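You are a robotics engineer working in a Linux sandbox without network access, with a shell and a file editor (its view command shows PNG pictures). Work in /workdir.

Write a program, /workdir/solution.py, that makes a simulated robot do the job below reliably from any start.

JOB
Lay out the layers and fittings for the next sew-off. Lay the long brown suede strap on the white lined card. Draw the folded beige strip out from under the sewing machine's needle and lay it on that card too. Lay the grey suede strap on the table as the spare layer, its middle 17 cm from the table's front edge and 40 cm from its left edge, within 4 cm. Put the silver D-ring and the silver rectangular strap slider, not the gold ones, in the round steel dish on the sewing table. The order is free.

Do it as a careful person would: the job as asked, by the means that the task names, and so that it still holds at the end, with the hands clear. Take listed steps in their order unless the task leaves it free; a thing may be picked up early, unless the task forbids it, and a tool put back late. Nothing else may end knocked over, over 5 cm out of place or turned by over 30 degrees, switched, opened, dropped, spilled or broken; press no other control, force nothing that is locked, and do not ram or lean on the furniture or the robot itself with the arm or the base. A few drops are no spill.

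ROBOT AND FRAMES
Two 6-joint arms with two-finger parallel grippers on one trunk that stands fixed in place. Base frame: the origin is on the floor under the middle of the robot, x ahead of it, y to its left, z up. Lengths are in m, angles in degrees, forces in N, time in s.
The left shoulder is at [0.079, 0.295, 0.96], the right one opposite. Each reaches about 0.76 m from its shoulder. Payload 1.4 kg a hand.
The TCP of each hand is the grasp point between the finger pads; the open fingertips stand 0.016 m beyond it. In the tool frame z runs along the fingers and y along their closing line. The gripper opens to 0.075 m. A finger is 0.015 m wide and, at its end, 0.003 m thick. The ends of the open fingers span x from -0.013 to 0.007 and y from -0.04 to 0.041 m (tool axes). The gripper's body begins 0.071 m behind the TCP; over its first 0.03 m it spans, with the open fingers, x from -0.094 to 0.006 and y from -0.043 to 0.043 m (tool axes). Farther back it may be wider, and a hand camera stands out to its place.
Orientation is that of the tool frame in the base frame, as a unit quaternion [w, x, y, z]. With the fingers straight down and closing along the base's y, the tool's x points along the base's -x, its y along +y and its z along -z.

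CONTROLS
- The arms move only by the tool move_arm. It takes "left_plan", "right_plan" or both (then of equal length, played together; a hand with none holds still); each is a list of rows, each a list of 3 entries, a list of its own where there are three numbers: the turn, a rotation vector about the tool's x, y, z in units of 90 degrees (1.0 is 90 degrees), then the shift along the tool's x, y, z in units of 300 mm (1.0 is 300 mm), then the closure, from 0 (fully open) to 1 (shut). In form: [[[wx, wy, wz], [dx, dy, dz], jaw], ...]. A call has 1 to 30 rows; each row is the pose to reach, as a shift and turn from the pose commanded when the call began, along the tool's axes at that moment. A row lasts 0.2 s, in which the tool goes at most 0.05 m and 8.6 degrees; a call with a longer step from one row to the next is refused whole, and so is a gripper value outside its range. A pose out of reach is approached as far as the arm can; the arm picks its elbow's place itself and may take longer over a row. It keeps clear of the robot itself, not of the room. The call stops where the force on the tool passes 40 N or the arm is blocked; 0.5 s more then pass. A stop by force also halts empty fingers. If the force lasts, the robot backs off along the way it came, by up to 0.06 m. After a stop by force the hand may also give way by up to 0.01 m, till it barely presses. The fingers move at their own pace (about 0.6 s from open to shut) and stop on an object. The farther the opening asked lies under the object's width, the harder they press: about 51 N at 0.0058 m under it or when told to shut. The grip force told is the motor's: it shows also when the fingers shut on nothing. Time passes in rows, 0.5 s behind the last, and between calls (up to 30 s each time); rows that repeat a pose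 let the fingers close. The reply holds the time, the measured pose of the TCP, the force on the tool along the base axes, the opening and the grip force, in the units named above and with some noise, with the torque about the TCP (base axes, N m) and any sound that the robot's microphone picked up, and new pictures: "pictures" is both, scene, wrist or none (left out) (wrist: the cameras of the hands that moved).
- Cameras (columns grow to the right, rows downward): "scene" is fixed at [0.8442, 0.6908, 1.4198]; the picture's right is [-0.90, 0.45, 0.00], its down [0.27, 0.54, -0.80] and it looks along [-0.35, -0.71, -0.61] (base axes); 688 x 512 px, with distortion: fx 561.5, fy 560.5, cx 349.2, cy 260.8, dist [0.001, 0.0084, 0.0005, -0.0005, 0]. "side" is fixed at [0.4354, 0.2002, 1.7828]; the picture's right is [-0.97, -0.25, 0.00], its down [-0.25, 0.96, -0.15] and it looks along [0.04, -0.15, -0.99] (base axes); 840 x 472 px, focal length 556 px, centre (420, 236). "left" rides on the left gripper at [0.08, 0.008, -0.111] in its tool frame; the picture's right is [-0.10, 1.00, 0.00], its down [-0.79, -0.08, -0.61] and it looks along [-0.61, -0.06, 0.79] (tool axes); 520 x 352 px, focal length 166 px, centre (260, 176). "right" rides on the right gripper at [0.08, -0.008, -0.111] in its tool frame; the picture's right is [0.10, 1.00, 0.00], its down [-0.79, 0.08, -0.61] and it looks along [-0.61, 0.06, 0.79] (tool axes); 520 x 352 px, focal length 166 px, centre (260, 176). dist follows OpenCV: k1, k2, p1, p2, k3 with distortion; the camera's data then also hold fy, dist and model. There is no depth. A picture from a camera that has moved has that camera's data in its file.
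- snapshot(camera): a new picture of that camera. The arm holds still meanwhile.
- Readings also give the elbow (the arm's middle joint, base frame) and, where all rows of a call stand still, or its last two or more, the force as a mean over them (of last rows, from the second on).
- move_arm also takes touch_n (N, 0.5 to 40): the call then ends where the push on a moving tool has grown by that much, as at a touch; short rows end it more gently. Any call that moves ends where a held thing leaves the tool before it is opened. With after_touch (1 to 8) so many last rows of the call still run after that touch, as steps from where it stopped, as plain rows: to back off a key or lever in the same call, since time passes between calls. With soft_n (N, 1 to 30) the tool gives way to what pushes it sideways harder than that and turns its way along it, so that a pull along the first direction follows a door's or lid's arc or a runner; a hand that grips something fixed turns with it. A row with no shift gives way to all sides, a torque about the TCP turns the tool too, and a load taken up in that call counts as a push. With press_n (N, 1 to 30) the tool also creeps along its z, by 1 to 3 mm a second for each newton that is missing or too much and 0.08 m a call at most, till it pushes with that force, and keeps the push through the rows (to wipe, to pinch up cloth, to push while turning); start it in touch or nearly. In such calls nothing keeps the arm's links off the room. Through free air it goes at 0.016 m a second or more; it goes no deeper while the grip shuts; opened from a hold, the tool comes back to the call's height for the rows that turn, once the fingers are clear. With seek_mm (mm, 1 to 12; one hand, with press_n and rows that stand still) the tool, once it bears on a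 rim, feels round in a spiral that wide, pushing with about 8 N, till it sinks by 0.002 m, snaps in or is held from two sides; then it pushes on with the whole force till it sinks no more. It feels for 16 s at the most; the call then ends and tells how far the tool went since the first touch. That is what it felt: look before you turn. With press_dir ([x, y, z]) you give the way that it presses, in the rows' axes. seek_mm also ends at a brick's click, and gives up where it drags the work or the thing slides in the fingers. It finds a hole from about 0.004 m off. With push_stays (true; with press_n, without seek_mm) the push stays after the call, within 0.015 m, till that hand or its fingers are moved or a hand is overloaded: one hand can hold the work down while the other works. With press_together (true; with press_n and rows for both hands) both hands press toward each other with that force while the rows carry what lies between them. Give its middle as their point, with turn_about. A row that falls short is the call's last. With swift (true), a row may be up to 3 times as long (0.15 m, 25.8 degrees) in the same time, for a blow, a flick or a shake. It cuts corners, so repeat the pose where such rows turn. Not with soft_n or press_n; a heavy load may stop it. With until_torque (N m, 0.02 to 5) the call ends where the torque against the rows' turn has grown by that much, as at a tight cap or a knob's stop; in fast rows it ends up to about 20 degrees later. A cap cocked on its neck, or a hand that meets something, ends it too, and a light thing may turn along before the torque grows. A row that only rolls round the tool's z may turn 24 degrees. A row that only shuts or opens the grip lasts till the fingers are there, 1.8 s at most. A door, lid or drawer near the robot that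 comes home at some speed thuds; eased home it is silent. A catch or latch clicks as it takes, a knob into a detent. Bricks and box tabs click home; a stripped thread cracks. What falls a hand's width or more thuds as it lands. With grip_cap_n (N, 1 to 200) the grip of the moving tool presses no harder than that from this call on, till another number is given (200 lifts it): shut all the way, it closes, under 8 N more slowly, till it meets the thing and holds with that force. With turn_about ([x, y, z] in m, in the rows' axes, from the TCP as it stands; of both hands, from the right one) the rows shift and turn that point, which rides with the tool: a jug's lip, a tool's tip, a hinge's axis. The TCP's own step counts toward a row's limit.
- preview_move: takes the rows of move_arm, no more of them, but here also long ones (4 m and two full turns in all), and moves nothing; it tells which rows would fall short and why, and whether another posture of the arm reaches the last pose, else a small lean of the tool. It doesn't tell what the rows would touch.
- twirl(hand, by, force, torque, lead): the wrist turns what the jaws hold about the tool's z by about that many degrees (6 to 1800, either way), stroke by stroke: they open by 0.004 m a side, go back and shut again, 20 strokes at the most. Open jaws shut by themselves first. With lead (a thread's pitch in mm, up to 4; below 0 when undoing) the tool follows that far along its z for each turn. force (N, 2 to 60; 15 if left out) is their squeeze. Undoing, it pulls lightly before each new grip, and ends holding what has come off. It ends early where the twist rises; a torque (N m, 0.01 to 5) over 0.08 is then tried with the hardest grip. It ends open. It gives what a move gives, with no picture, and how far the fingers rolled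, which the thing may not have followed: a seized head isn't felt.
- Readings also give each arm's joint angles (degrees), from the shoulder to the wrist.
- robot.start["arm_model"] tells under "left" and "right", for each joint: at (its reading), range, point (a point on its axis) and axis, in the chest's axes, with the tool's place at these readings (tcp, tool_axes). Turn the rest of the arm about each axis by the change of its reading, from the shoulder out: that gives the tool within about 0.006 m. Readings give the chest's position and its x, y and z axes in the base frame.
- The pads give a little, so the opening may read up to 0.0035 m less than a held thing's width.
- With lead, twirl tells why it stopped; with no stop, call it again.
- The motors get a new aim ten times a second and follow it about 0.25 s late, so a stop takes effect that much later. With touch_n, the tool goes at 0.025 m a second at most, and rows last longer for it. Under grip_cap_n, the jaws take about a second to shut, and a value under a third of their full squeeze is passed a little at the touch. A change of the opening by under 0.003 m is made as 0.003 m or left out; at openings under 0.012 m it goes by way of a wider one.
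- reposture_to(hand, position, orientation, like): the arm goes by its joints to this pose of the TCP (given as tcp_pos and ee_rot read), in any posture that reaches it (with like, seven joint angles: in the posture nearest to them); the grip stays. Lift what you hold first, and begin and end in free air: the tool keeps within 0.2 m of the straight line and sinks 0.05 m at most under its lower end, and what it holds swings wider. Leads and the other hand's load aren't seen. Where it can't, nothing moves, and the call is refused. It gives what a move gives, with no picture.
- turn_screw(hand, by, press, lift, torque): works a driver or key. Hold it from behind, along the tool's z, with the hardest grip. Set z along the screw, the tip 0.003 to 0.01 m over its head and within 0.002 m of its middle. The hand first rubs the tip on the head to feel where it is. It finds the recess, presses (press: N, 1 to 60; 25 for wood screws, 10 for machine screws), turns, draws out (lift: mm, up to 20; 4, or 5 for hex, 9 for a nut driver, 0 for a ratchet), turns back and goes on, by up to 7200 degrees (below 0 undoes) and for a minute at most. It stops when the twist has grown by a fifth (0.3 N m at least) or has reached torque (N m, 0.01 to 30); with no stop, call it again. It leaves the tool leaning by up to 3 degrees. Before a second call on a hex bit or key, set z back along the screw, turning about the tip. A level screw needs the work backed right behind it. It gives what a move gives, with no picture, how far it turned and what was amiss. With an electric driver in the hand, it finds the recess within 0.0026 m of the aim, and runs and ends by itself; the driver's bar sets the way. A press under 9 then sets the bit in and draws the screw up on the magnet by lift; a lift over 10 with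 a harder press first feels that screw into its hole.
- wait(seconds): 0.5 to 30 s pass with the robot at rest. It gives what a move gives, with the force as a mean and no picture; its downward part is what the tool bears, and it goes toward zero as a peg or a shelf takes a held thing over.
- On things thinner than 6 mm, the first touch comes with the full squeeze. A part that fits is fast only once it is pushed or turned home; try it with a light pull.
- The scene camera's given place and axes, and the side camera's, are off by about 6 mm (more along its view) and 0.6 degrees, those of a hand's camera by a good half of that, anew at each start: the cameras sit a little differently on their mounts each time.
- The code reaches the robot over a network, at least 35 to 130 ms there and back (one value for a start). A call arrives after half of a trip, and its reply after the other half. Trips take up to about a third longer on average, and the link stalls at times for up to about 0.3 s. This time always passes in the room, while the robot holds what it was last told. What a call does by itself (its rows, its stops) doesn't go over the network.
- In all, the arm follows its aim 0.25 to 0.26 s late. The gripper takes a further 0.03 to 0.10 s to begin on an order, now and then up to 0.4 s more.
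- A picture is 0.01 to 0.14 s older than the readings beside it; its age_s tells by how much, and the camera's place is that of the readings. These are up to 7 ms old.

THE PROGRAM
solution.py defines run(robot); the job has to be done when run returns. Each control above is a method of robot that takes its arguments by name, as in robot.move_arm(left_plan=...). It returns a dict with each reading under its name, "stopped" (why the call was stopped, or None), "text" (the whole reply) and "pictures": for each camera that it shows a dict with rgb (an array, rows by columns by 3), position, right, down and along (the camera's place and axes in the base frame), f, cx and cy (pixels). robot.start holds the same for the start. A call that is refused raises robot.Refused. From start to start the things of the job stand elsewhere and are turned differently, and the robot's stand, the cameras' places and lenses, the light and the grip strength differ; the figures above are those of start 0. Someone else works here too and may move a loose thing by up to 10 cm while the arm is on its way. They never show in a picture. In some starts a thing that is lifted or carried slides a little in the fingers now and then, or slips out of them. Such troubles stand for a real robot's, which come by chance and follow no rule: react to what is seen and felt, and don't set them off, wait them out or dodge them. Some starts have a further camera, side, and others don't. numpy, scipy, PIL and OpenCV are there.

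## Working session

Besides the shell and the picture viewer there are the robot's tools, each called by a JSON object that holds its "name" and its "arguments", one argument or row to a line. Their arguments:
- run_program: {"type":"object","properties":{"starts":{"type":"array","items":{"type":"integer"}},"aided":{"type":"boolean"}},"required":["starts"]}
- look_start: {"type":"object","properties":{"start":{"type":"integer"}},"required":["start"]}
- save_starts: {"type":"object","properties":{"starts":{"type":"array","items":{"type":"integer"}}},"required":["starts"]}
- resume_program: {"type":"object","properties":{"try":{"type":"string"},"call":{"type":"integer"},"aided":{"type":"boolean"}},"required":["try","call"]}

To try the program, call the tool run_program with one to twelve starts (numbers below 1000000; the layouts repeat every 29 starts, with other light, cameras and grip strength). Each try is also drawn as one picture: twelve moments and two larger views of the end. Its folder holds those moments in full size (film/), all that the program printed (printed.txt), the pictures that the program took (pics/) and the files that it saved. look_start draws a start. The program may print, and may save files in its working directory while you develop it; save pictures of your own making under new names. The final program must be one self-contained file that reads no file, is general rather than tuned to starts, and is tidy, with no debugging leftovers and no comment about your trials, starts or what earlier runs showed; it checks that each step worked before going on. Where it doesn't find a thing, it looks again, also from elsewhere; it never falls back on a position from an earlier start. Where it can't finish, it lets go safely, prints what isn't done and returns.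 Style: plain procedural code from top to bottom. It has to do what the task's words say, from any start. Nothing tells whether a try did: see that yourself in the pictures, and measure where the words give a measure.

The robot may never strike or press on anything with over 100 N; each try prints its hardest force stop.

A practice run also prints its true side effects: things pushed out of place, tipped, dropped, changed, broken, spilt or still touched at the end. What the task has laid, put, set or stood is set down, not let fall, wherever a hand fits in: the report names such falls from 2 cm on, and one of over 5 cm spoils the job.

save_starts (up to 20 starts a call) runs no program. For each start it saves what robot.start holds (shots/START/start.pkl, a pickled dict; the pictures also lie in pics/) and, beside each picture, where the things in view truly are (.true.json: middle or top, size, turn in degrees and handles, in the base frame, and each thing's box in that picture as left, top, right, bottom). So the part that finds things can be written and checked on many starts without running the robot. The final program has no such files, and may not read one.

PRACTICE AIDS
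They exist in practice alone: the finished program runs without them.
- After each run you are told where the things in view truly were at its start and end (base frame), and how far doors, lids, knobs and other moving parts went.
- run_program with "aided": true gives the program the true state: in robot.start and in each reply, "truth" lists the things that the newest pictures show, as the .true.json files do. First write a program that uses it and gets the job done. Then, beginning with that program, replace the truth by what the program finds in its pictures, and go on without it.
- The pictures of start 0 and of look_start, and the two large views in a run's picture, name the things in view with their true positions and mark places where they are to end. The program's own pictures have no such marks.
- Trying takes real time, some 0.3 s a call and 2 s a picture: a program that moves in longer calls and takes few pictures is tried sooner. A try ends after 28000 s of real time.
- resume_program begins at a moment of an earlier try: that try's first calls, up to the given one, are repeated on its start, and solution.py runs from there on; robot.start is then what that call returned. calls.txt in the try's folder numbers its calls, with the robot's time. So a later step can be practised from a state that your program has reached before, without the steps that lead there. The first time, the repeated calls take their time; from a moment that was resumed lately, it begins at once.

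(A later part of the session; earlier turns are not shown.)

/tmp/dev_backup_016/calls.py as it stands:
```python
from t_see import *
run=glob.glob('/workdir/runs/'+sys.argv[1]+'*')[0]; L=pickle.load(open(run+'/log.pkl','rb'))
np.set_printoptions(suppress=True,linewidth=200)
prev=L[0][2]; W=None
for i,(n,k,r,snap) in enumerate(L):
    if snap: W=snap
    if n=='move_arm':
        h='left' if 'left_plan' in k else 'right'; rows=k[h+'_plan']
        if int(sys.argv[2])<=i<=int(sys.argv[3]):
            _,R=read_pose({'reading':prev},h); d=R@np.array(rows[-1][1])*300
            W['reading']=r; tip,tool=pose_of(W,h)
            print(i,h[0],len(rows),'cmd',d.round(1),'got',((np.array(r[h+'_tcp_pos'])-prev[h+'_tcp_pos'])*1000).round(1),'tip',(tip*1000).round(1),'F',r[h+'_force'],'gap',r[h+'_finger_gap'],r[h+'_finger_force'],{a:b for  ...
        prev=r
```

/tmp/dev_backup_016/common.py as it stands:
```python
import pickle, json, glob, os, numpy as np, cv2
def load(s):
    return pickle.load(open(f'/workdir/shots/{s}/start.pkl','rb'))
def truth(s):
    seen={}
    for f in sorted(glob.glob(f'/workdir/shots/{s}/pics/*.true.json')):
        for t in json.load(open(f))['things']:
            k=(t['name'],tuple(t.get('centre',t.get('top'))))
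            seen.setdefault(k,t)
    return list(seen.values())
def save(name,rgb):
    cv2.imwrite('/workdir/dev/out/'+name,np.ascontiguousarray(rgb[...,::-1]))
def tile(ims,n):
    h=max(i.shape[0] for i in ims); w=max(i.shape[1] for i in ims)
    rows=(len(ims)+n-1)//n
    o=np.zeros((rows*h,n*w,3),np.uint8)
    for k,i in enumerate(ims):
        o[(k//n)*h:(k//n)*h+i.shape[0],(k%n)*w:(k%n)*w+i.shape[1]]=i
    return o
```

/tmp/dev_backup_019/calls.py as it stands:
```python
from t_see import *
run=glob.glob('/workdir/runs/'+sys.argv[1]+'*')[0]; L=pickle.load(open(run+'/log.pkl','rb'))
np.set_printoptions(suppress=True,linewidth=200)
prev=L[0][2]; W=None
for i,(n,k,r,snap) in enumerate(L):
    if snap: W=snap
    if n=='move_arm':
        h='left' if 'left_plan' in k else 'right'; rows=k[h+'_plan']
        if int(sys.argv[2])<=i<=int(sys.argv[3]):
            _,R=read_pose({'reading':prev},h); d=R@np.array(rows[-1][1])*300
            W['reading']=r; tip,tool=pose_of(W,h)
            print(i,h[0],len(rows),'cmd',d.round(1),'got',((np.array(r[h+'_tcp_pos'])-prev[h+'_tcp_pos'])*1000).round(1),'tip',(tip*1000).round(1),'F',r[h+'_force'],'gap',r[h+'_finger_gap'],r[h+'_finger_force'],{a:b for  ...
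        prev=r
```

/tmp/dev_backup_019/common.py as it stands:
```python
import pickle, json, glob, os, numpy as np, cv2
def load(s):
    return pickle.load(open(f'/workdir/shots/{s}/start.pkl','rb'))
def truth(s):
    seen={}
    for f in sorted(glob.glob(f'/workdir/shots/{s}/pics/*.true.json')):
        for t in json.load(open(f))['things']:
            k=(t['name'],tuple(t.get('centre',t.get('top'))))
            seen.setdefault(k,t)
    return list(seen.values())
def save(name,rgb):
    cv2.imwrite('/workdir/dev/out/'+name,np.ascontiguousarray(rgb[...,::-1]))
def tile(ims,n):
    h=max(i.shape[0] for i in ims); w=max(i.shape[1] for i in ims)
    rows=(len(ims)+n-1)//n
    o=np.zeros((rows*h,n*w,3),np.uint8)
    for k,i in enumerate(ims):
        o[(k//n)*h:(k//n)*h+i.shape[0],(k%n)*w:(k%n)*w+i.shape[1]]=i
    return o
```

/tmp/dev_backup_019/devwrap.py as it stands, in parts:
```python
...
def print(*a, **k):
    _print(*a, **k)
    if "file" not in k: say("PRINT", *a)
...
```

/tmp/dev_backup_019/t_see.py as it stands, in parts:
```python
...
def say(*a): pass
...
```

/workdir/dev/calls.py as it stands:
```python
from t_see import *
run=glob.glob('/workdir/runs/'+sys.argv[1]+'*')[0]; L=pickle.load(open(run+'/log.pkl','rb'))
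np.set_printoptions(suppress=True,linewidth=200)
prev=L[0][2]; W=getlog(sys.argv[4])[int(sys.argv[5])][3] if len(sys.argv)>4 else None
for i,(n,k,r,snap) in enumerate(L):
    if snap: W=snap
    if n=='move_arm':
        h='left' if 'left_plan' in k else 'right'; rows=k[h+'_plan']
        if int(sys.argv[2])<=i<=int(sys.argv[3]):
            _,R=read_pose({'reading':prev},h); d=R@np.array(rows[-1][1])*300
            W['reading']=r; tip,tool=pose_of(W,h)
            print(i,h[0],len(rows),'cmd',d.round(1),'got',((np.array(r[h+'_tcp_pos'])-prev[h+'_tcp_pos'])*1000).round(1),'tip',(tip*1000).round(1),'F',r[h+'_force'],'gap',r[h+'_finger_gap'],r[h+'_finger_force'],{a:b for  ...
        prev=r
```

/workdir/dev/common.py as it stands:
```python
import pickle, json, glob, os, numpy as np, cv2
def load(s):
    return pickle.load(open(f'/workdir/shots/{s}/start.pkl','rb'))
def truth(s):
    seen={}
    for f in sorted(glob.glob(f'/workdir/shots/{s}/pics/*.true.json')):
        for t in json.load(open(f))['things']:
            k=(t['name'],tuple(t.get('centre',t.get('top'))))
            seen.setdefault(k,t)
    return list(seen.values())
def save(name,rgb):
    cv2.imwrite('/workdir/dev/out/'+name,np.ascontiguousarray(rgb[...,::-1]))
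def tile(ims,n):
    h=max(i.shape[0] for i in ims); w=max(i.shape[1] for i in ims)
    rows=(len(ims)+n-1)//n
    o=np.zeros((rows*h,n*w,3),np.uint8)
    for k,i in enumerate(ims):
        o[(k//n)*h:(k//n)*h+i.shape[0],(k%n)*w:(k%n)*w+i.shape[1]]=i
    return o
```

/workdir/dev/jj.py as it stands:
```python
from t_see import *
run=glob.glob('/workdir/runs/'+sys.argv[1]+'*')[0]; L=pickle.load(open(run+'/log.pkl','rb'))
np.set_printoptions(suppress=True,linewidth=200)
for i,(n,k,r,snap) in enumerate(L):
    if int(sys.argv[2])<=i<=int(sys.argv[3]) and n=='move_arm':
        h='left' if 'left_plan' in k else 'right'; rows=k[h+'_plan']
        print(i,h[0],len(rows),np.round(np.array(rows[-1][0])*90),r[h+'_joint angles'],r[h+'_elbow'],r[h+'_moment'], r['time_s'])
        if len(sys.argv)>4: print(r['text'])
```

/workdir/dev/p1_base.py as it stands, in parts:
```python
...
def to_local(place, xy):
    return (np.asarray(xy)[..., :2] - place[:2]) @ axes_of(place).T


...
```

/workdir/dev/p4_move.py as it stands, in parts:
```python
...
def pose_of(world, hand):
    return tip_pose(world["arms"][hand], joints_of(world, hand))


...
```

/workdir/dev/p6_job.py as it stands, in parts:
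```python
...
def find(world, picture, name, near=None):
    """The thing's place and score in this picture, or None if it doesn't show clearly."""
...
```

```bash
cd /workdir/dev; python3 score.py 038; for s in 236 238 265 262; do echo "--- $s"; sed -n '/===== beige/,$p' ../runs/038_start$s/say.txt | grep -v " find \|in dish" | cut -c1-150 | head -24; done; cat trk.py
```

```text
038_start236 gre: strip -126,-157 brown 5,13 card 3/2° | end: strip 61,-13 brown 5,9 card 9/-3°
038_start238 gre: strip -282,35 brown 2,13 card 0/0° | end: strip -13,-17 brown 6,25 card 1/0°
038_start249 gre: strip 216,66 brown -3,-10 card 0/0° | end: strip -2,18 brown -1,-16 card 1/0°
038_start262 gre: strip 275,155 brown -2,-15 card 0/0° | end: strip 5,11 brown -5,-16 card 4/0°
038_start265 gre: strip -121,-164 brown -8,17 card 1/0° | end: strip 6,-20 brown -1,29 card 5/0°
038_start274 gre: strip 238,-32 brown 3,-15 card 1/0° | end: strip -4,15 brown 4,-15 card 2/0°
--- 236
178 ===== beige strip
178 pinch beige strip left cost 3.3 tilt 74 offset -0.055
191 touch [ 0.0014 -0.0014  0.0051] 2 0.034
193 gap 0.0341 4.8 [ 0.0027 -0.0024  0.0075]
197 drawn 0.0329 [-0.0701 -0.0007  0.0039]
201 pinch beige strip left cost 1.8 tilt 59 offset -0.029
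209 touch [ 0.0003 -0.0014  0.006 ] 2 0.02
211 gap 0.001 59.9 [ 0.0036 -0.0109  0.0172]
214 lay cost 0.9 tilt 45 heading 290
229 touch [ 0.0032 -0.001   0.0028] 2 0.028
230 release 0.0009 [ 0.0059 -0.0027  0.0209]
245 ===== beige strip
245 pinch beige strip left cost 5.2 tilt 45 offset -0.000
248 pinch beige strip left cost inf tilt -25 offset -0.040
248 PRINT Mishap: no hand can get at the beige strip.
262 ===== beige strip
262 pinch beige strip left cost 4.2 tilt 45 offset 0.040
267 pinch beige strip left cost 5.0 tilt 45 offset -0.040
272 pinch beige strip left cost 2.6 tilt 45 offset -0.020
276 pinch beige strip left cost 2.6 tilt 45 offset -0.020
289 touch [ 0.0031 -0.002   0.0087] 2 0.043
291 gap 0.0039 22.7 [ 0.0125 -0.0056  0.0194]
294 lay cost 0.1 tilt 45 heading 290
308 touch [ 0.0019 -0.0006  0.0102] 2 0.018
--- 238
174 ===== beige strip
174 pinch beige strip left cost 1.1 tilt 70 offset -0.049
181 STOP stopped in row 1 (left hand): the force on the tool passed its limit at 40 N (the readings are from after the stop); the commanded pose is no
181 SHORT []
183 PRINT Mishap: the left hand was stopped (stopped in row 1 (left hand): the force on the tool passed its limit at 40 N (the readings are from after
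188 ===== beige strip
199 strip end [ 0.6916 -0.0505  0.0035] 0.84962335004576 [ 0.36  -0.662]
199 pinch beige strip left cost 1.1 tilt 70 offset -0.049
216 touch [ 0.0014 -0.0007  0.0054] 2 0.033
218 gap 0.0376 3.8 [ 0.0054 -0.0036  0.0054]
222 drawn 0.0376 [-0.0706 -0.0023  0.0046]
225 pinch beige strip left cost 1.5 tilt 59 offset -0.029
237 touch [-0.0008  0.0004 -0.0025] 0 0.008
239 gap 0.0046 52.4 [ 0.0005 -0.0005 -0.0036]
242 lay cost 0.8 tilt 45 heading 331
254 touch [ 0.0054 -0.0014  0.0044] 2 0.019
256 release 0.0046 [ 0.0072 -0.0017  0.0159]
260 ===== final
266 PRINT All is laid out.
266 cpu 57 real 633
--- 265
213 ===== beige strip
213 pinch beige strip left cost 2.9 tilt 74 offset -0.053
225 touch [0.0026 0.0001 0.0065] 2 0.034
227 gap 0.0358 4.4 [0.0067 0.0015 0.0072]
232 drawn 0.0358 [-0.0699  0.0007  0.0017]
236 pinch beige strip left cost 1.7 tilt 59 offset -0.029
247 touch [0.0017 0.     0.0045] 2 0.022
249 gap 0.0029 18.7 [ 0.0126 -0.0019  0.0211]
253 lay cost 0.9 tilt 45 heading 290
269 touch [ 0.0014 -0.0023  0.0017] 1 0.027
270 release 0.0022 [ 0.0074 -0.0004  0.0255]
274 ===== final
280 PRINT All is laid out.
280 cpu 60 real 687
--- 262
178 ===== beige strip
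178 pinch beige strip left cost 0.2 tilt 67 offset -0.049
186 touch [ 0.0015 -0.0031  0.0033] 2 0.018
188 gap 0.0318 4.2 [ 0.0046 -0.0052  0.0103]
192 drawn 0.0315 [-0.0703 -0.0003  0.0035]
195 pinch beige strip left cost 0.8 tilt 51 offset -0.029
202 touch [-0.0034  0.0005 -0.0122] 0 -0.003
204 gap 0.0049 50.9 [-0.0043 -0.0009 -0.0195]
208 lay cost 0.4 tilt 45 heading 307
219 touch [ 0.0046 -0.0028  0.0051] 2 0.015
221 release 0.0046 [ 0.0033 -0.0012  0.0152]
225 ===== final
231 PRINT All is laid out.
231 cpu 52 real 629
# trk.py RUN lo hi : strip / brown / tip in card axes per call
from t_see import *
run=glob.glob('/workdir/runs/'+sys.argv[1]+'*')[0]; L=pickle.load(open(run+'/log.pkl','rb')); W=None; card=None; h='left'
for i,(n,k,r,snap) in enumerate(L):
    if snap: W=snap
    T={}
    for t in r.get('truth') or []:
        T.setdefault(t['name'],[]).append(t)
    if 'job card' in T: t=T['job card'][0]; card=np.array([*t['centre'][:2],t['yaw']*DEG])
    if n=='move_arm': h='left' if 'left_plan' in k else 'right'
    if int(sys.argv[2])<=i<=int(sys.argv[3]) and 'left_tcp_pos' in r:
        W['reading']=r; tip,tool=pose_of(W,h); f=lambda p:np.append(to_local(card,np.array(p))*1000,(p[2]-0.76)*1000).round().astype(int)
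        s=[f(t['centre']) for t in T.get('folded suede strip',[])]; b=[f(t['centre']) for t in T.get('suede strap',[]) if np.linalg.norm(np.array(t['centre'][:2])-card[:2])<0.12]
        c=[f(np.mean(t['own_corners'],0)) for t in T.get('folded suede strip',[])]
        print(i,n[:4],h[0],'tip',f(tip),'gap',r[h+'_finger_gap'],'strip',*s,'end',*c,'brown',*b,'card',(card*[1000,1000,1/DEG]).round().astype(int))
```

```bash
cd /workdir/dev; python3 trk.py 038_start236 178 234 | cut -c1-150; python3 calls.py 038_start236 181 213 | cut -c1-110 | awk '{print $1,$0}' | cut -d' ' -f2- | sed 's/  */ /g'
```

```text
178 move l tip [-57 -28  86] gap 0.0458 strip [-126 -157   70] end [-148 -207  100] brown [ 5 13  8] card [608  55 113]
179 move l tip [-58 -28  87] gap 0.0617 strip [-126 -157   70] end [-148 -207  100] brown [ 5 13  8] card [608  55 113]
180 move l tip [ -99 -114   89] gap 0.0617 strip [-126 -157   70] end [-148 -207  100] brown [ 5 13  8] card [608  55 113]
181 move l tip [ -97 -116   85] gap 0.0617 strip [-126 -157   70] end [-148 -207  100] brown [ 5 13  8] card [608  55 113]
182 move l tip [ -95 -114   74] gap 0.0617 strip [-126 -157   70] end [-148 -207  100] brown [ 5 12  7] card [608  55 113]
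183 move l tip [ -95 -116   77] gap 0.0617 strip [-126 -157   70] end [-148 -207  100] brown [ 5 11  7] card [608  55 113]
184 move l tip [ -95 -116   76] gap 0.0617 strip [-126 -157   70] end [-148 -207  100] brown [ 5 11  7] card [608  55 113]
185 move l tip [ -97 -115   76] gap 0.0617 strip [-126 -157   70] end [-148 -207  100] brown [ 3 10  6] card [608  55 113]
186 move l tip [ -97 -117   73] gap 0.0617 strip [-126 -157   70] end [-148 -207  100] brown [ 3 10  5] card [608  55 113]
187 move l tip [ -98 -115   73] gap 0.0617 strip [-126 -157   70] end [-148 -207  100] brown [2 9 4] card [608  55 113]
188 move l tip [ -97 -116   72] gap 0.0617 strip [-126 -157   70] end [-148 -207  100] brown [2 9 5] card [608  55 113]
189 move l tip [ -97 -117   72] gap 0.0617 strip [-126 -157   70] end [-148 -207  100] brown [2 9 5] card [608  55 113]
190 move l tip [ -98 -116   71] gap 0.0617 strip [-126 -157   70] end [-148 -207  100] brown [2 9 4] card [608  55 113]
191 move l tip [ -99 -117   73] gap 0.0617 strip [-126 -157   70] end [-148 -207  100] brown [1 8 5] card [608  55 113]
192 move l tip [ -99 -117   74] gap 0.0341 strip [-128 -156   76] end [-147 -209  101] brown [1 8 5] card [608  55 113]
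193 move l tip [-84 -85  76] gap 0.0329 strip [-114 -125   73] end [-140 -183   85] brown [1 6 7] card [608  55 113]
194 move l tip [-61 -30  77] gap 0.0329 strip [-87 -70  81] end [-104 -125  104] brown [1 6 7] card [608  55 113]
195 move l tip [-74 -51  84] gap 0.0329 strip [-103  -88   87] end [-118 -143  109] brown [1 6 7] card [608  55 113]
196 move l tip [-72 -52  77] gap 0.0329 strip [-100  -90   83] end [-115 -144  107] brown [1 6 7] card [608  55 113]
197 move l tip [-72 -52  77] gap 0.0619 strip [-98 -92  70] end [-117 -143  100] brown [1 6 7] card [608  55 113]
198 move l tip [-71 -50  75] gap 0.0619 strip [-98 -92  70] end [-117 -143  100] brown [1 6 7] card [608  55 113]
199 move l tip [-72 -52  85] gap 0.0619 strip [-98 -92  70] end [-117 -143  100] brown [1 6 7] card [608  55 113]
200 move l tip [-73 -51  90] gap 0.0619 strip [-98 -92  70] end [-117 -143  100] brown [1 6 7] card [608  55 113]
201 move l tip [-73 -56  98] gap 0.0619 strip [-98 -92  70] end [-117 -143  100] brown [1 6 7] card [608  55 113]
202 move l tip [-72 -57  98] gap 0.0749 strip [-98 -92  70] end [-117 -143  100] brown [1 6 7] card [608  55 113]
203 move l tip [-82 -73  88] gap 0.0749 strip [-98 -92  70] end [-117 -143  100] brown [1 6 7] card [608  55 113]
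204 move l tip [-80 -76  82] gap 0.0749 strip [-98 -92  70] end [-117 -143  100] brown [1 6 7] card [608  55 113]
205 move l tip [-78 -75  74] gap 0.0749 strip [-98 -92  70] end [-117 -143  100] brown [1 6 7] card [608  55 113]
206 move l tip [-80 -75  72] gap 0.0749 strip [-98 -92  70] end [-117 -143  100] brown [1 6 7] card [608  55 113]
207 move l tip [-79 -75  71] gap 0.0749 strip [-98 -92  70] end [-117 -143  100] brown [1 6 7] card [608  55 113]
208 move l tip [-81 -74  71] gap 0.0749 strip [-98 -92  70] end [-117 -143  100] brown [1 6 7] card [608  55 113]
209 move l tip [-81 -74  72] gap 0.0749 strip [-98 -92  70] end [-117 -143  100] brown [1 6 7] card [608  55 113]
210 move l tip [-91 -73  83] gap 0.001 strip [-99 -97  71] end [-115 -150   99] brown [1 6 7] card [608  55 113]
211 move l tip [-72 -56  83] gap 0.001 strip [-68 -78  75] end [ -62 -120  115] brown [1 6 7] card [608  55 113]
212 move l tip [-45   4  85] gap 0.001 strip [-63  -9  49] end [-78 -67  32] brown [1 6 7] card [608  55 113]
214 move l tip [ 36 -21  49] gap 0.0009 strip [ 11 -35  23] end [-31 -75  33] brown [3 7 7] card [608  55 113]
215 wait l tip [ 36 -21  48] gap 0.0009 strip [ 11 -36  23] end [-31 -75  33] brown [3 7 7] card [608  55 113]
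218 move l tip [ 38 -19  42] gap 0.0009 strip [ 13 -35  21] end [-31 -71  36] brown [3 7 7] card [608  55 113]
219 move l tip [ 37 -21  42] gap 0.0009 strip [ 13 -38  21] end [-28 -76  37] brown [3 7 7] card [608  55 113]
220 move l tip [ 37 -19  37] gap 0.0009 strip [ 13 -38  18] end [-30 -74  37] brown [3 7 7] card [608  55 113]
221 move l tip [ 37 -21  32] gap 0.0009 strip [ 12 -39  15] end [-34 -71  37] brown [3 7 7] card [608  55 113]
222 move l tip [ 39 -20  27] gap 0.0009 strip [ 12 -39  13] end [-38 -66  35] brown [3 7 7] card [608  55 113]
223 move l tip [ 39 -19  24] gap 0.0009 strip [ 12 -38  11] end [-39 -65  33] brown [5 8 7] card [609  55 112]
224 move l tip [ 39 -17  19] gap 0.0009 strip [ 12 -37  10] end [-38 -60  37] brown [5 8 7] card [610  55 111]
225 move l tip [ 38 -17  19] gap 0.0009 strip [ 10 -37  11] end [-38 -59  38] brown [5 8 7] card [611  55 110]
226 move l tip [ 39 -17  17] gap 0.0009 strip [  9 -36  10] end [-40 -57  39] brown [5 8 7] card [612  55 110]
227 move l tip [ 39 -17  16] gap 0.0009 strip [  9 -36  10] end [-40 -56  39] brown [5 8 7] card [612  55 110]
228 move l tip [ 39 -16  15] gap 0.0009 strip [  9 -37  10] end [-40 -57  38] brown [6 8 7] card [612  54 109]
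229 move l tip [ 37 -17  22] gap 0.0009 strip [  9 -37  11] end [-40 -58  38] brown [5 8 7] card [613  54 109]
230 move l tip [ 38 -17  22] gap 0.0461 strip [ 10 -39  10] end [-41 -59  37] brown [6 8 7] card [613  54 108]
231 move l tip [ 86 -13  62] gap 0.0461 strip [ 10 -39  10] end [-41 -59  37] brown [6 8 7] card [613  54 108]
232 move l tip [501 170 242] gap 0.0461 strip [ 10 -39  10] end [-41 -59  37] brown [6 8 7] card [613  54 108]
181 l 1 cmd [-0.1 3.2 -8.4] got [ 0.5 2.3 -3.3] tip [752.4 10.9 845.5] F [-5.1, 2.3, 3.1] gap 0.0617 0.1 {}
182 l 1 cmd [-0.9 0.8 -5.3] got [ -1.9 0.8 -10.7] tip [750.5 12.2 833.9] F [-16.8, 7.2, 2.9] gap 0.0617 0.
183 l 1 cmd [ 0.9 -0.4 5.9] got [1.4 0.2 3.6] tip [752. 13. 836.8] F [6.7, -2.9, -0.8] gap 0.0617 0.0 {} 
184 l 1 cmd [-0.5 -1.2 -5. ] got [ 0.1 0.4 -1.8] tip [751.7 12.9 835.6] F [0.0, 0.3, 0.8] gap 0.0617 0.1 {} 
185 l 1 cmd [-0.2 -1.1 -5.1] got [ 0.3 -1.8 -1.5] tip [752.4 10.4 835.7] F [-2.2, 1.6, 1.7] gap 0.0617 0.0 {}
186 l 1 cmd [-0.8 1.3 -4.8] got [ 0.7 0.2 -2. ] tip [753.1 11.5 832.9] F [-6.5, 3.3, 2.9] gap 0.0617 0.0 {}
187 l 1 cmd [-1.6 0.3 -4.9] got [-0.8 -1.6 0.3] tip [752.5 10.1 833.4] F [8.8, -4.5, -1.2] gap 0.0617 0.0 {
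188 l 1 cmd [-0.8 1.6 -4.7] got [ 1.1 2. -0.7] tip [753.1 11.2 832. ] F [-6.3, 3.1, 3.2] gap 0.0617 0.0 {}
189 l 1 cmd [-1.4 0.4 -4.9] got [ 0.2 -0.3 -0.2] tip [753.5 11.5 832. ] F [-9.0, 4.1, 3.7] gap 0.0617 0.2 {}
190 l 1 cmd [-1.8 0.1 -4.9] got [-0.6 -1. -0.3] tip [752.8 10.3 831.1] F [-13.3, 5.9, 5.8] gap 0.0617 0.1 {
191 l 4 cmd [ 7.8 -5.8 27.8] got [ 1.2 -1.1 1.8] tip [754. 9.4 833.1] F [-5.8, 3.5, 1.4] gap 0.0617 0.1 {}
192 l 2 cmd [0. 0. 0.] got [ 0.2 0.2 -0.3] tip [754.1 9.4 833.5] F [-11.6, 5.6, 3.2] gap 0.0341 4.8 {'grip_
193 l 10 cmd [-34.8 -0.5 23.9] got [-36.1 1.8 3.1] tip [718.9 10.5 836. ] F [7.4, -2.6, -2.3] gap 0.032
194 l 12 cmd [-60.6 0.4 1.2] got [-59.9 0.7 0.8] tip [659.4 10.3 837.1] F [5.5, -1.9, -2.4] gap 0.032
195 l 6 cmd [ 25. -0.1 -12.4] got [24.5 -4.2 6.6] tip [684. 6.6 844.3] F [-6.9, 3.7, 2.4] gap 0.0329 4.3
196 l 1 cmd [ 0.2 2.3 -6.5] got [ 0. 2.2 -6.1] tip [684. 8.7 837.5] F [-10.6, 5.3, 2.5] gap 0.0329 4.2 {
197 l 2 cmd [0. 0. 0.] got [0.2 0. 0.1] tip [684. 8.7 837.5] F [-5.6, 3.3, 2.2] gap 0.0619 0.1 {'grip_cap_
198 l 2 cmd [-0.4 -2.6 16.4] got [-1.8 0. -3. ] tip [682. 8.8 834.7] F [-1.5, 0.3, -1.6] gap 0.0619 0.1 {
199 l 2 cmd [ 2.2 -0.2 12.4] got [ 1.3 -0.3 10.6] tip [683.7 9.2 844.9] F [-1.8, 1.0, -2.8] gap 0.0619 0.0 {
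200 l 1 cmd [ 0.3 -0.5 2.4] got [ 0.3 -0.6 4.2] tip [683.9 7.7 849.6] F [2.2, -1.5, -3.2] gap 0.0619 0.0 {
201 l 7 cmd [ 1.7 1.7 -7.9] got [ 4.9 0.2 12.1] tip [687.9 9.5 858.2] F [-8.4, 5.8, -0.2] gap 0.0619 0.0 {
202 l 2 cmd [0. 0. 0.] got [0.2 0.5 0.2] tip [688.4 10.6 857.8] F [-1.9, 1.7, 1.2] gap 0.0749 0.0 {'grip_cap_
203 l 6 cmd [ 20.6 -0.3 -10.6] got [ 19.4 -2.3 -10.8] tip [707.4 8.4 847.7] F [-12.6, 6.0, 1.7] gap 0.0749
204 l 1 cmd [ 0.1 2.7 -8. ] got [ 1.4 2.7 -4.5] tip [708.7 11.3 842.4] F [-1.2, -0.6, 1.3] gap 0.0749 0.0 {
205 l 1 cmd [-1.3 -0.1 -4.9] got [-1.3 0.9 -8.1] tip [707.2 12.5 833.6] F [-7.1, 4.3, 1.9] gap 0.0749 0.1 {}
206 l 1 cmd [ 0.2 -1.2 -5.1] got [ 0.3 -1.4 -3.1] tip [707.9 10.8 831.8] F [-7.3, 2.6, 3.0] gap 0.0749 0.0 {}
207 l 1 cmd [-0.4 0.3 -4.9] got [0.1 0.1 0. ] tip [707.8 11.1 831. ] F [0.2, -1.3, 2.3] gap 0.0749 0.0 {} 
208 l 1 cmd [-0.4 0.1 -4.9] got [ 0. -0.2 -0.4] tip [707.6 9.8 831.5] F [-7.8, 4.1, 3.6] gap 0.0749 0.0 {}
209 l 2 cmd [ 2.2 -3.4 13.9] got [-0.1 -1.1 1.1] tip [707.5 9.1 832.4] F [7.6, -5.1, 1.1] gap 0.0749 0.1 {}
210 l 2 cmd [0. 0. 0.] got [ 3.1 -8.8 10.2] tip [710.9 0.4 842.8] F [-0.7, -0.1, 1.6] gap 0.001 59.9 {'grip_
211 l 6 cmd [-21.6 2.5 24.1] got [-23. 10.7 0.5] tip [687.9 10.6 843.1] F [8.8, -4.2, -1.2] gap 0.001 
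212 l 11 cmd [-65.7 1. 6.1] got [-67.5 1.9 3.3] tip [621.4 12.3 845.4] F [5.7, -3.1, -1.2] gap 0.001
```

```bash
cd /workdir/dev; cat t_held.py; cat t_lift.py; python3 t_held.py 031 032 033 034 038 2>&1 | cut -c1-170
```

```text
# where the fitting sits between the fingers: truth relative to the tips, frame offset taken from the same thing's survey place
from t_see import *
import re
ims=[]
for run in [r for p in sys.argv[1:] for r in sorted(glob.glob('/workdir/runs/'+p+'*'))]:
    L=pickle.load(open(run+'/log.pkl','rb')); T=open(run+'/say.txt').read()
    for m in re.finditer(r'pinch D-ring (left|right) cost \S+ tilt (\S+) offset \S+\n\d+ touch \[(.*)\].*\n\d+ gap (\S+).*\n(?:.*find.*\n)*(\d+) lay cost',T):
        i=int(m.group(5))
        while L[i][0]!='snapshot' or m.group(1) not in L[i][2]['pictures']: i+=1
        p=L[i][2]['pictures'][m.group(1)]; im=np.clip(p['rgb'][150:210,220:300]*1.5,0,255).astype(np.uint8)
        im=cv2.resize(im,None,fx=2,fy=2,interpolation=cv2.INTER_CUBIC); cv2.putText(im,'%s t%s h%.0f'%(run[-3:],m.group(2),float(m.group(3).split()[2])*1000),(3,12),0,0.45,(255,255,0),1)
        ims.append((int(m.group(2)),im))
ims.sort(key=lambda a:a[0]); save('a.png',tile([a[1] for a in ims],8))
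from t_see import *
import re
out=[]
for run in [r for p in sys.argv[1:] for r in sorted(glob.glob('/workdir/runs/'+p+'*'))]:
    L=pickle.load(open(run+'/log.pkl','rb')); T=open(run+'/say.txt').read()
    m=re.search(r'(\d+) gap (\S+).*\n(\d+) drawn (\S+).*\n(\d+) pinch beige strip (\w+)',T)
    if not m: continue
    W=[l[3] for l in L[:int(m.group(5))] if l[3]][-1]; h=m.group(6)
    def st(i):
        for l in L[i::-1]:
            for t in l[2].get('truth') or []:
                if t['name']=='folded suede strip': return np.array(t['centre']),np.mean(t['own_corners'],0)
    c0,e0=st(int(m.group(1))-4); c,e=st(int(m.group(5))-1); f=lambda p:to_local(np.array([*c0[:2],np.arctan2(*(e0-c0)[1::-1])]),p)*1000
    c,e=f(c),f(e); p=c-(e-c)*0.55
    out.append('%s %s gap %4.1f>%4.1f mid %3.0f,%3.0f end y%3.0f pinch y%3.0f'%(run[14:17]+run[-4:],h[0],float(m.group(2))*1000,float(m.group(4))*1000,*c,e[1],p[1]))
for i in range(0,len(out),3): print(' | '.join(out[i:i+3]))
```

```bash
cd /workdir/dev; cat > t_skew.py <<'EOF'
from t_see import *
import re
for run in [r for p in sys.argv[1:] for r in sorted(glob.glob('/workdir/runs/'+p+'*'))]:
    L=pickle.load(open(run+'/log.pkl','rb')); T=open(run+'/say.txt').read()
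    if not L[0][2].get('truth'): continue
    for m in re.finditer(r'drawn .*\n(\d+) pinch beige strip (\w+) cost \S+ tilt (\d+) offset (\S+)\n(\d+) touch \[(.*)\] (\d) (\S+)\n(\d+) gap (\S+) \S+ \[(.*)\]\n(?:.*find.*\n)*(\d+) lay cost \S+ tilt (\d+).*\n(?:.*(?:find|lay cost).*\n)*(\d+) touch .*\n(\d+) release (\S+)',T):
        h=m.group(2); W=[l[3] for l in L[:int(m.group(12))] if l[3]][-1]
        def rel(i):
            while 'left_tcp_pos' not in L[i][2]: i-=1
            W['reading']=L[i][2]; tip,tool=pose_of(W,h); fr=np.r_[tip[:2],np.arctan2(-tool[0,1],tool[1,1])]
            for l in L[i::-1]:
                for t in l[2].get('truth') or []:
                    if t['name']=='folded suede strip': return to_local(fr,np.array(t['centre']))*1000,to_local(fr,np.mean(t['own_corners'],0))*1000,(t['centre'][2]-tip[2])*1000
        a=rel(int(m.group(5))-1); b=rel(int(m.group(12))+1); c=rel(int(m.group(15))-1)
        t=np.array(m.group(6).split(),float)*1000; g=np.array(m.group(11).split(),float)*1000
        print('%s %s t%s>%s touch %3.0f/%s gap %3.1f rise %3.0f | before %3.0f,%3.0f end y%3.0f | held %3.0f,%3.0f z%3.0f end y%3.0f | laid %3.0f,%3.0f'%(run[14:17]+run[-4:],h[0],m.group(3),m.group(13),t[2],m.group(7),float(m.group(10))*1000,g[2]-t[2],*a[0],a[1][1],*b[0],b[2],b[1][1],*c[0]))
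EOF
python3 t_skew.py 031 032 033 034 038
```

```text
031t213 r t44>45 touch  -1/0 gap 4.0 rise  12 | before  28, -2 end y -3 | held  28, -6 z 10 end y -6 | laid  26, -5
031t214 r t44>45 touch  -1/0 gap 6.4 rise  -2 | before  37,  5 end y  1 | held  40,  0 z  3 end y -1 | laid  40,  2
031t215 l t44>40 touch -14/0 gap 4.1 rise   3 | before  37, -4 end y -2 | held  39,  1 z 17 end y -8 | laid  37,  2
031t218 r t40>40 touch  -3/0 gap 5.0 rise   2 | before  33,  6 end y  3 | held  33, -2 z  5 end y -1 | laid  33, -1
031t219 r t48>45 touch  -6/0 gap 4.6 rise   3 | before  30, -0 end y  0 | held  33, -5 z 10 end y -6 | laid  30, -3
031t221 r t46>45 touch  -3/0 gap 4.6 rise  16 | before  31, -8 end y-17 | held  29, -9 z  7 end y -6 | laid  28, -8
031t222 r t46>45 touch  -8/0 gap 4.9 rise  12 | before  30,  6 end y  6 | held  28, -4 z 12 end y -4 | laid  28, -3
031t239 l t40>35 touch  -1/0 gap 7.0 rise   6 | before  33, -4 end y -3 | held  30,  2 z  9 end y  1 | laid  29,  2
032t217 r t54>40 touch  -1/0 gap 7.0 rise  15 | before  31, -0 end y -2 | held  30, -5 z  0 end y -6 | laid  29, -4
032t223 r t40>40 touch  -2/0 gap 4.8 rise   0 | before  33,  1 end y  1 | held  30, -5 z  7 end y  1 | laid  30, -4
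032t224 r t51>45 touch  -6/0 gap 5.9 rise  14 | before  27,  7 end y  5 | held  26,  1 z 13 end y  1 | laid  25,  1
032t225 r t41>40 touch  -0/0 gap 4.2 rise  15 | before  30, -3 end y -4 | held  23, -2 z  6 end y  1 | laid  22, -3
032t226 l t50>45 touch  -7/0 gap 4.6 rise   0 | before  27, -0 end y  5 | held  29, -4 z 11 end y -1 | laid  29, -5
032t227 r t50>45 touch   0/1 gap 5.1 rise   0 | before  36, -3 end y -7 | held  39,  1 z  2 end y -6 | laid  38,  2
032t228 l t50>40 touch  -5/0 gap 4.9 rise  11 | before  26, -5 end y -8 | held  29, -3 z  9 end y -3 | laid  28, -1
032t229 l t51>40 touch  -1/0 gap 4.3 rise  15 | before  37, -1 end y  1 | held  33,  5 z -1 end y  3 | laid  31,  8
032t230 r t41>40 touch  -1/0 gap 4.0 rise  13 | before  32, -5 end y-11 | held  32, -3 z  9 end y -4 | laid  32, -2
032t231 r t44>40 touch  -2/0 gap 6.0 rise  13 | before  25, -1 end y -1 | held  24,  5 z  9 end y 12 | laid  23,  3
033t223 l t44>40 touch  -0/1 gap 6.8 rise  12 | before  34,  2 end y  9 | held  30, -1 z  5 end y  3 | laid  29, -2
033t228 l t50>40 touch   2/1 gap 3.2 rise   9 | before  27, -3 end y -5 | held  27, -1 z  2 end y  1 | laid  26, -1
033t232 r t44>40 touch  -2/0 gap 6.2 rise  15 | before  28, -5 end y-10 | held  30, -6 z  7 end y -5 | laid  29, -7
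033t233 l t51>40 touch  -3/0 gap 4.6 rise  11 | before  29,  0 end y  5 | held  31, -7 z  8 end y -6 | laid  30, -5
033t234 r t56>40 touch  -1/0 gap 4.2 rise  16 | before  26, -1 end y-11 | held  26, -1 z -1 end y  3 | laid  26,  1
033t235 r t40>40 touch  -3/0 gap 4.4 rise   9 | before  30,  2 end y -3 | held  29, -2 z 15 end y  4 | laid  26, -3
034t236 l t59>40 touch   0/1 gap 5.9 rise  14 | before  27, -9 end y  1 | held  38, -8 z -2 end y-11 | laid  38, -7
034t237 r t44>45 touch  -3/0 gap 4.9 rise   1 | before  32,  1 end y  0 | held  35, -4 z  6 end y -8 | laid  33, -4
034t238 r t41>40 touch  -1/0 gap 5.3 rise  -1 | before  26,  2 end y -2 | held  30, -6 z  8 end y-10 | laid  27, -3
034t240 r t41>35 touch  -4/0 gap 6.0 rise  15 | before  36, -3 end y-12 | held  15, -4 z  6 end y  5 | laid  14, -5
034t245 r t59>45 touch  -1/0 gap 4.7 rise  10 | before  20,  1 end y -9 | held  19,  2 z  3 end y  5 | laid  18,  4
034t246 r t54>40 touch  -2/0 gap 4.3 rise  15 | before  28, 16 end y 19 | held  30,  3 z  2 end y  3 | laid  30,  3
038t236 l t59>45 touch   6/2 gap 1.0 rise  11 | before  25, -5 end y  7 | held  25, 16 z-25 end y 56 | laid  29, 19
038t238 l t59>45 touch  -2/0 gap 4.6 rise  -1 | before  33,  1 end y  1 | held  35, -4 z  1 end y-13 | laid  35, -5
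038t249 r t56>45 touch  -2/0 gap 7.2 rise   9 | before  28,  2 end y  5 | held  33, -9 z  7 end y-16 | laid  32, -9
038t262 l t51>45 touch -12/0 gap 4.9 rise  -7 | before  36, -5 end y -3 | held  39, -3 z 37 end y -4 | laid  37, -1
038t265 l t59>45 touch   4/2 gap 2.9 rise  17 | before  27, 14 end y 23 | held  20,  3 z-18 end y  5 | laid  20,  2
038t274 r t59>45 touch  -3/0 gap 4.3 rise  15 | before  22, -5 end y-13 | held  21, -2 z -1 end y  2 | laid  21, -0
```

```bash
cd /workdir/dev; python3 trk.py 038_start238 172 262 | awk '{k=$0; sub(/.*brown/,"",k); if (k!=p) print; p=k}' | sed 's/  */ /g' | cut -c1-150; python3 calls.py 038_start238 174 184 | sed 's/  */ /g' | cut -c1-120;  python3 jj.py 038_start238 174 184 | cut -c1-70;  python3 calls.py 038_start238 199 216 | sed 's/  */ /g' | cut -c1-100;  python3 trk.py 038_start265 213 272 | awk '{k=$0; sub(/.*brown/,"",k); if (k!=p) print; p=k}' | sed 's/  */ /g' | cut -c1-150
```

```text
172 move l tip [ 362 -216 241] gap 0.0456 strip [-282 35 70] end [-330 9 100] brown [ 2 13 7] [ 66 -78 7] card [519 113 152]
242 move l tip [ 24 -15 28] gap 0.0046 strip [-11 -11 29] end [-72 -2 20] brown [16 27 9] [ 66 -78 7] card [519 113 152]
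248 move l tip [ 25 -14 16] gap 0.0046 strip [-10 -11 21] end [-72 -2 20] brown [15 27 9] [ 66 -78 7] card [519 113 152]
249 move l tip [ 25 -14 11] gap 0.0046 strip [-11 -11 20] end [-70 -2 27] brown [14 27 9] [ 66 -78 7] card [519 113 152]
250 move l tip [ 24 -15 7] gap 0.0046 strip [-12 -10 18] end [-69 -2 31] brown [14 28 9] [ 66 -78 7] card [519 113 152]
251 move l tip [ 22 -15 6] gap 0.0046 strip [-13 -9 17] end [-72 0 29] brown [13 27 9] [ 67 -77 7] card [520 113 152]
252 move l tip [ 20 -15 5] gap 0.0046 strip [-15 -9 18] end [-73 1 31] brown [11 28 9] [ 67 -77 7] card [520 113 152]
253 move l tip [ 20 -15 5] gap 0.0046 strip [-15 -9 18] end [-72 1 32] brown [11 28 8] [ 67 -77 7] card [520 113 152]
254 move l tip [ 19 -16 13] gap 0.0046 strip [-16 -10 20] end [-76 1 25] brown [12 27 9] [ 67 -77 7] card [520 113 152]
256 move l tip [ 21 -16 15] gap 0.0464 strip [-13 -18 22] end [-67 -26 52] brown [ 6 25 9] [ 67 -77 7] card [520 113 152]
174 l 22 cmd [ 304.7 -501.9 -182.5] got [ 303.6 -497.9 -177.2] tip [610.5 -48. 845.8] F [-6.9, 5.5, 2.4] gap 0.0456 0.0 
175 l 2 cmd [0. 0. 0.] got [-0.1 -0.2 0.1] tip [610.6 -47.7 845.8] F [-3.8, 2.8, 2.3] gap 0.0616 0.1 {'grip_cap_n': 200}
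176 l 14 cmd [96.8 -2.1 -2.9] got [ 98.6 -10.7 7. ] tip [707.3 -54.7 853.3] F [1.0, -1.2, 1.7] gap 0.0616 0.0 {} 
177 l 2 cmd [ -1.6 4.2 -12.8] got [ -3. 5.4 -17.5] tip [704.7 -49.2 835.7] F [-10.4, 5.4, 1.7] gap 0.0616 0.1 {} 
178 l 1 cmd [ 0.9 -1.3 4.1] got [0. 0. 0.4] tip [704.8 -49.2 836.6] F [-7.2, 4.1, 1.4] gap 0.0616 0.0 {} 
179 l 1 cmd [ 0.9 -1.3 -5.2] got [ 0.6 -0.9 0. ] tip [705. -50.6 835.9] F [-2.8, 1.4, 1.2] gap 0.0616 0.0 {} 
180 l 1 cmd [ 0.6 0.1 -5. ] got [ 1.5 -1.1 -1.4] tip [706.2 -51.6 834.4] F [4.6, -1.4, 0.4] gap 0.0616 0.1 {} stopped in
184 l 2 cmd [0. 0. 0.] got [-0.2 -0.1 -2.3] tip [706.1 -51.6 831.8] F [2.1, -1.8, -0.4] gap 0.0616 0.1 {'grip_cap_n': 20
174 l 22 [ 27. -59.  47.] [37.0, 54.6, 0.0, 83.4, -22.6, 111.4, 3.2] [
175 l 2 [0 0 0] [37.0, 54.6, 0.0, 83.4, -22.6, 111.5, 3.2] [0.2479, 0.
176 l 14 [ 0.  0. -0.] [32.0, 78.4, 0.0, 34.7, 0.3, 106.6, 1.0] [0.295
177 l 2 [0. 1. 0.] [31.6, 78.8, 0.0, 36.2, 0.3, 105.9, 0.7] [0.2971, 0
178 l 1 [-0. -1. -0.] [31.6, 78.7, 0.0, 36.3, 0.2, 105.9, 0.6] [0.297,
179 l 1 [-0. -0. -0.] [31.7, 78.9, 0.0, 36.4, -0.5, 106.0, 0.7] [0.297
180 l 1 [-0. -0. -0.] [31.7, 80.1, 0.0, 34.2, 0.6, 105.9, 0.7] [0.2981
184 l 2 [0 0 0] [31.7, 80.4, 0.0, 34.1, 0.5, 105.9, 0.7] [0.2982, 0.15
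199 r 21 cmd [-284.8 -430.9 54.1] got [-287.3 -428.4 55.8] tip [ 306.6 -463. 991.3] F [-3.6, 4.9, -3
200 l 22 cmd [ 304.7 -499.7 -188.2] got [ 303.8 -496.4 -179.6] tip [610. -45.9 845.9] F [-4.1, 3.0, 
201 l 1 cmd [ 0.8 -4.7 -4. ] got [ 0.6 -5.1 -4.9] tip [610.2 -50.8 839.7] F [-4.2, 3.0, 2.3] gap 0.0
202 l 2 cmd [0. 0. 0.] got [ 0.1 -0.1 0.1] tip [610.3 -50.9 840.8] F [-4.1, 3.4, 0.9] gap 0.0616 0.0
203 l 14 cmd [96.1 2.6 0.7] got [99.5 -9.4 16.1] tip [708.5 -56.3 859. ] F [-3.3, 1.9, 2.4] gap 0.06
204 l 3 cmd [ -2.6 5.7 -18.3] got [ -3.1 8.8 -20.7] tip [705.8 -47.4 836.7] F [-0.8, 0.0, 1.7] gap 0
205 l 1 cmd [-0.2 -2.9 3.1] got [-0.6 -0.8 -2.8] tip [704.9 -48.2 832.8] F [-1.3, 0.2, 1.5] gap 0.06
206 l 1 cmd [ 0.8 -2.2 6.8] got [-0.2 0.4 -0.5] tip [705. -47.5 833.2] F [-4.6, 1.8, 0.2] gap 0.0616
207 l 1 cmd [ 0.8 -2.9 6.6] got [ 0.3 -3.1 3.2] tip [704.4 -51.7 835.6] F [5.0, -3.3, -1.3] gap 0.06
208 l 1 cmd [ 1.2 1.2 -5.2] got [1.2 0.7 1. ] tip [706. -51.1 837.8] F [6.5, -4.5, -0.5] gap 0.0616 
209 l 1 cmd [-0.4 0.7 -4.7] got [ 0.6 -0.3 -0.3] tip [706.9 -50.2 837.3] F [0.2, 0.1, 0.8] gap 0.061
210 l 1 cmd [-1.3 -0.2 -4.8] got [-0.9 -0.3 -4.8] tip [706.1 -51.1 833. ] F [2.5, -1.5, 0.4] gap 0.0
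211 l 1 cmd [-0.5 0.7 -4.9] got [ 0.9 -0.9 -0.9] tip [706.2 -52.6 831.6] F [0.0, 1.4, 1.0] gap 0.061
212 l 1 cmd [-0.7 2.2 -5. ] got [ 1.1 1.7 -1.2] tip [707.9 -50.6 831.8] F [-12.7, 7.8, 3.4] gap 0.06
213 l 1 cmd [-2.2 0.2 -4.6] got [-0.7 -1.7 -0.4] tip [707.3 -51.6 830.1] F [-11.1, 6.7, 3.3] gap 0.0
214 l 1 cmd [-1.6 1.2 -4.8] got [0.3 0.3 0.5] tip [707.6 -51.8 832.2] F [-4.2, 3.0, 3.1] gap 0.0616 
215 l 1 cmd [-1.9 1.3 -4.7] got [-0.6 0.5 -0.3] tip [707. -51.1 831.4] F [-7.9, 5.5, 4.1] gap 0.0616
216 l 3 cmd [ 9.5 -5.4 26.3] got [ 2.5 -0.4 -2.6] tip [709.3 -51.4 828.6] F [9.0, -5.0, -1.0] gap 0.
213 move l tip [-65 -29 84] gap 0.0461 strip [-121 -164 70] end [-140 -214 100] brown [-8 17 7] card [606 54 111]
219 move l tip [-104 -113 73] gap 0.0622 strip [-121 -164 70] end [-140 -214 100] brown [-8 18 7] card [606 54 111]
220 move l tip [-106 -113 72] gap 0.0622 strip [-121 -164 70] end [-140 -214 100] brown [-9 19 6] card [606 54 111]
221 move l tip [-107 -114 72] gap 0.0622 strip [-121 -164 70] end [-140 -214 100] brown [-10 20 6] card [606 54 111]
225 move l tip [-107 -119 73] gap 0.0622 strip [-121 -164 70] end [-140 -214 100] brown [-10 20 7] card [606 54 111]
227 move l tip [-89 -91 75] gap 0.0358 strip [-103 -138 72] end [-130 -193 88] brown [-2 30 7] card [606 54 111]
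264 move l tip [ 25 -10 24] gap 0.0022 strip [ 6 -14 15] end [-47 -6 42] brown [-3 30 7] card [607 54 110]
265 move l tip [ 25 -11 24] gap 0.0022 strip [ 5 -15 15] end [-48 -6 42] brown [-2 29 7] card [609 53 110]
268 move l tip [26 -7 19] gap 0.0022 strip [ 6 -13 15] end [-43 0 44] brown [-1 29 7] card [610 52 110]
```

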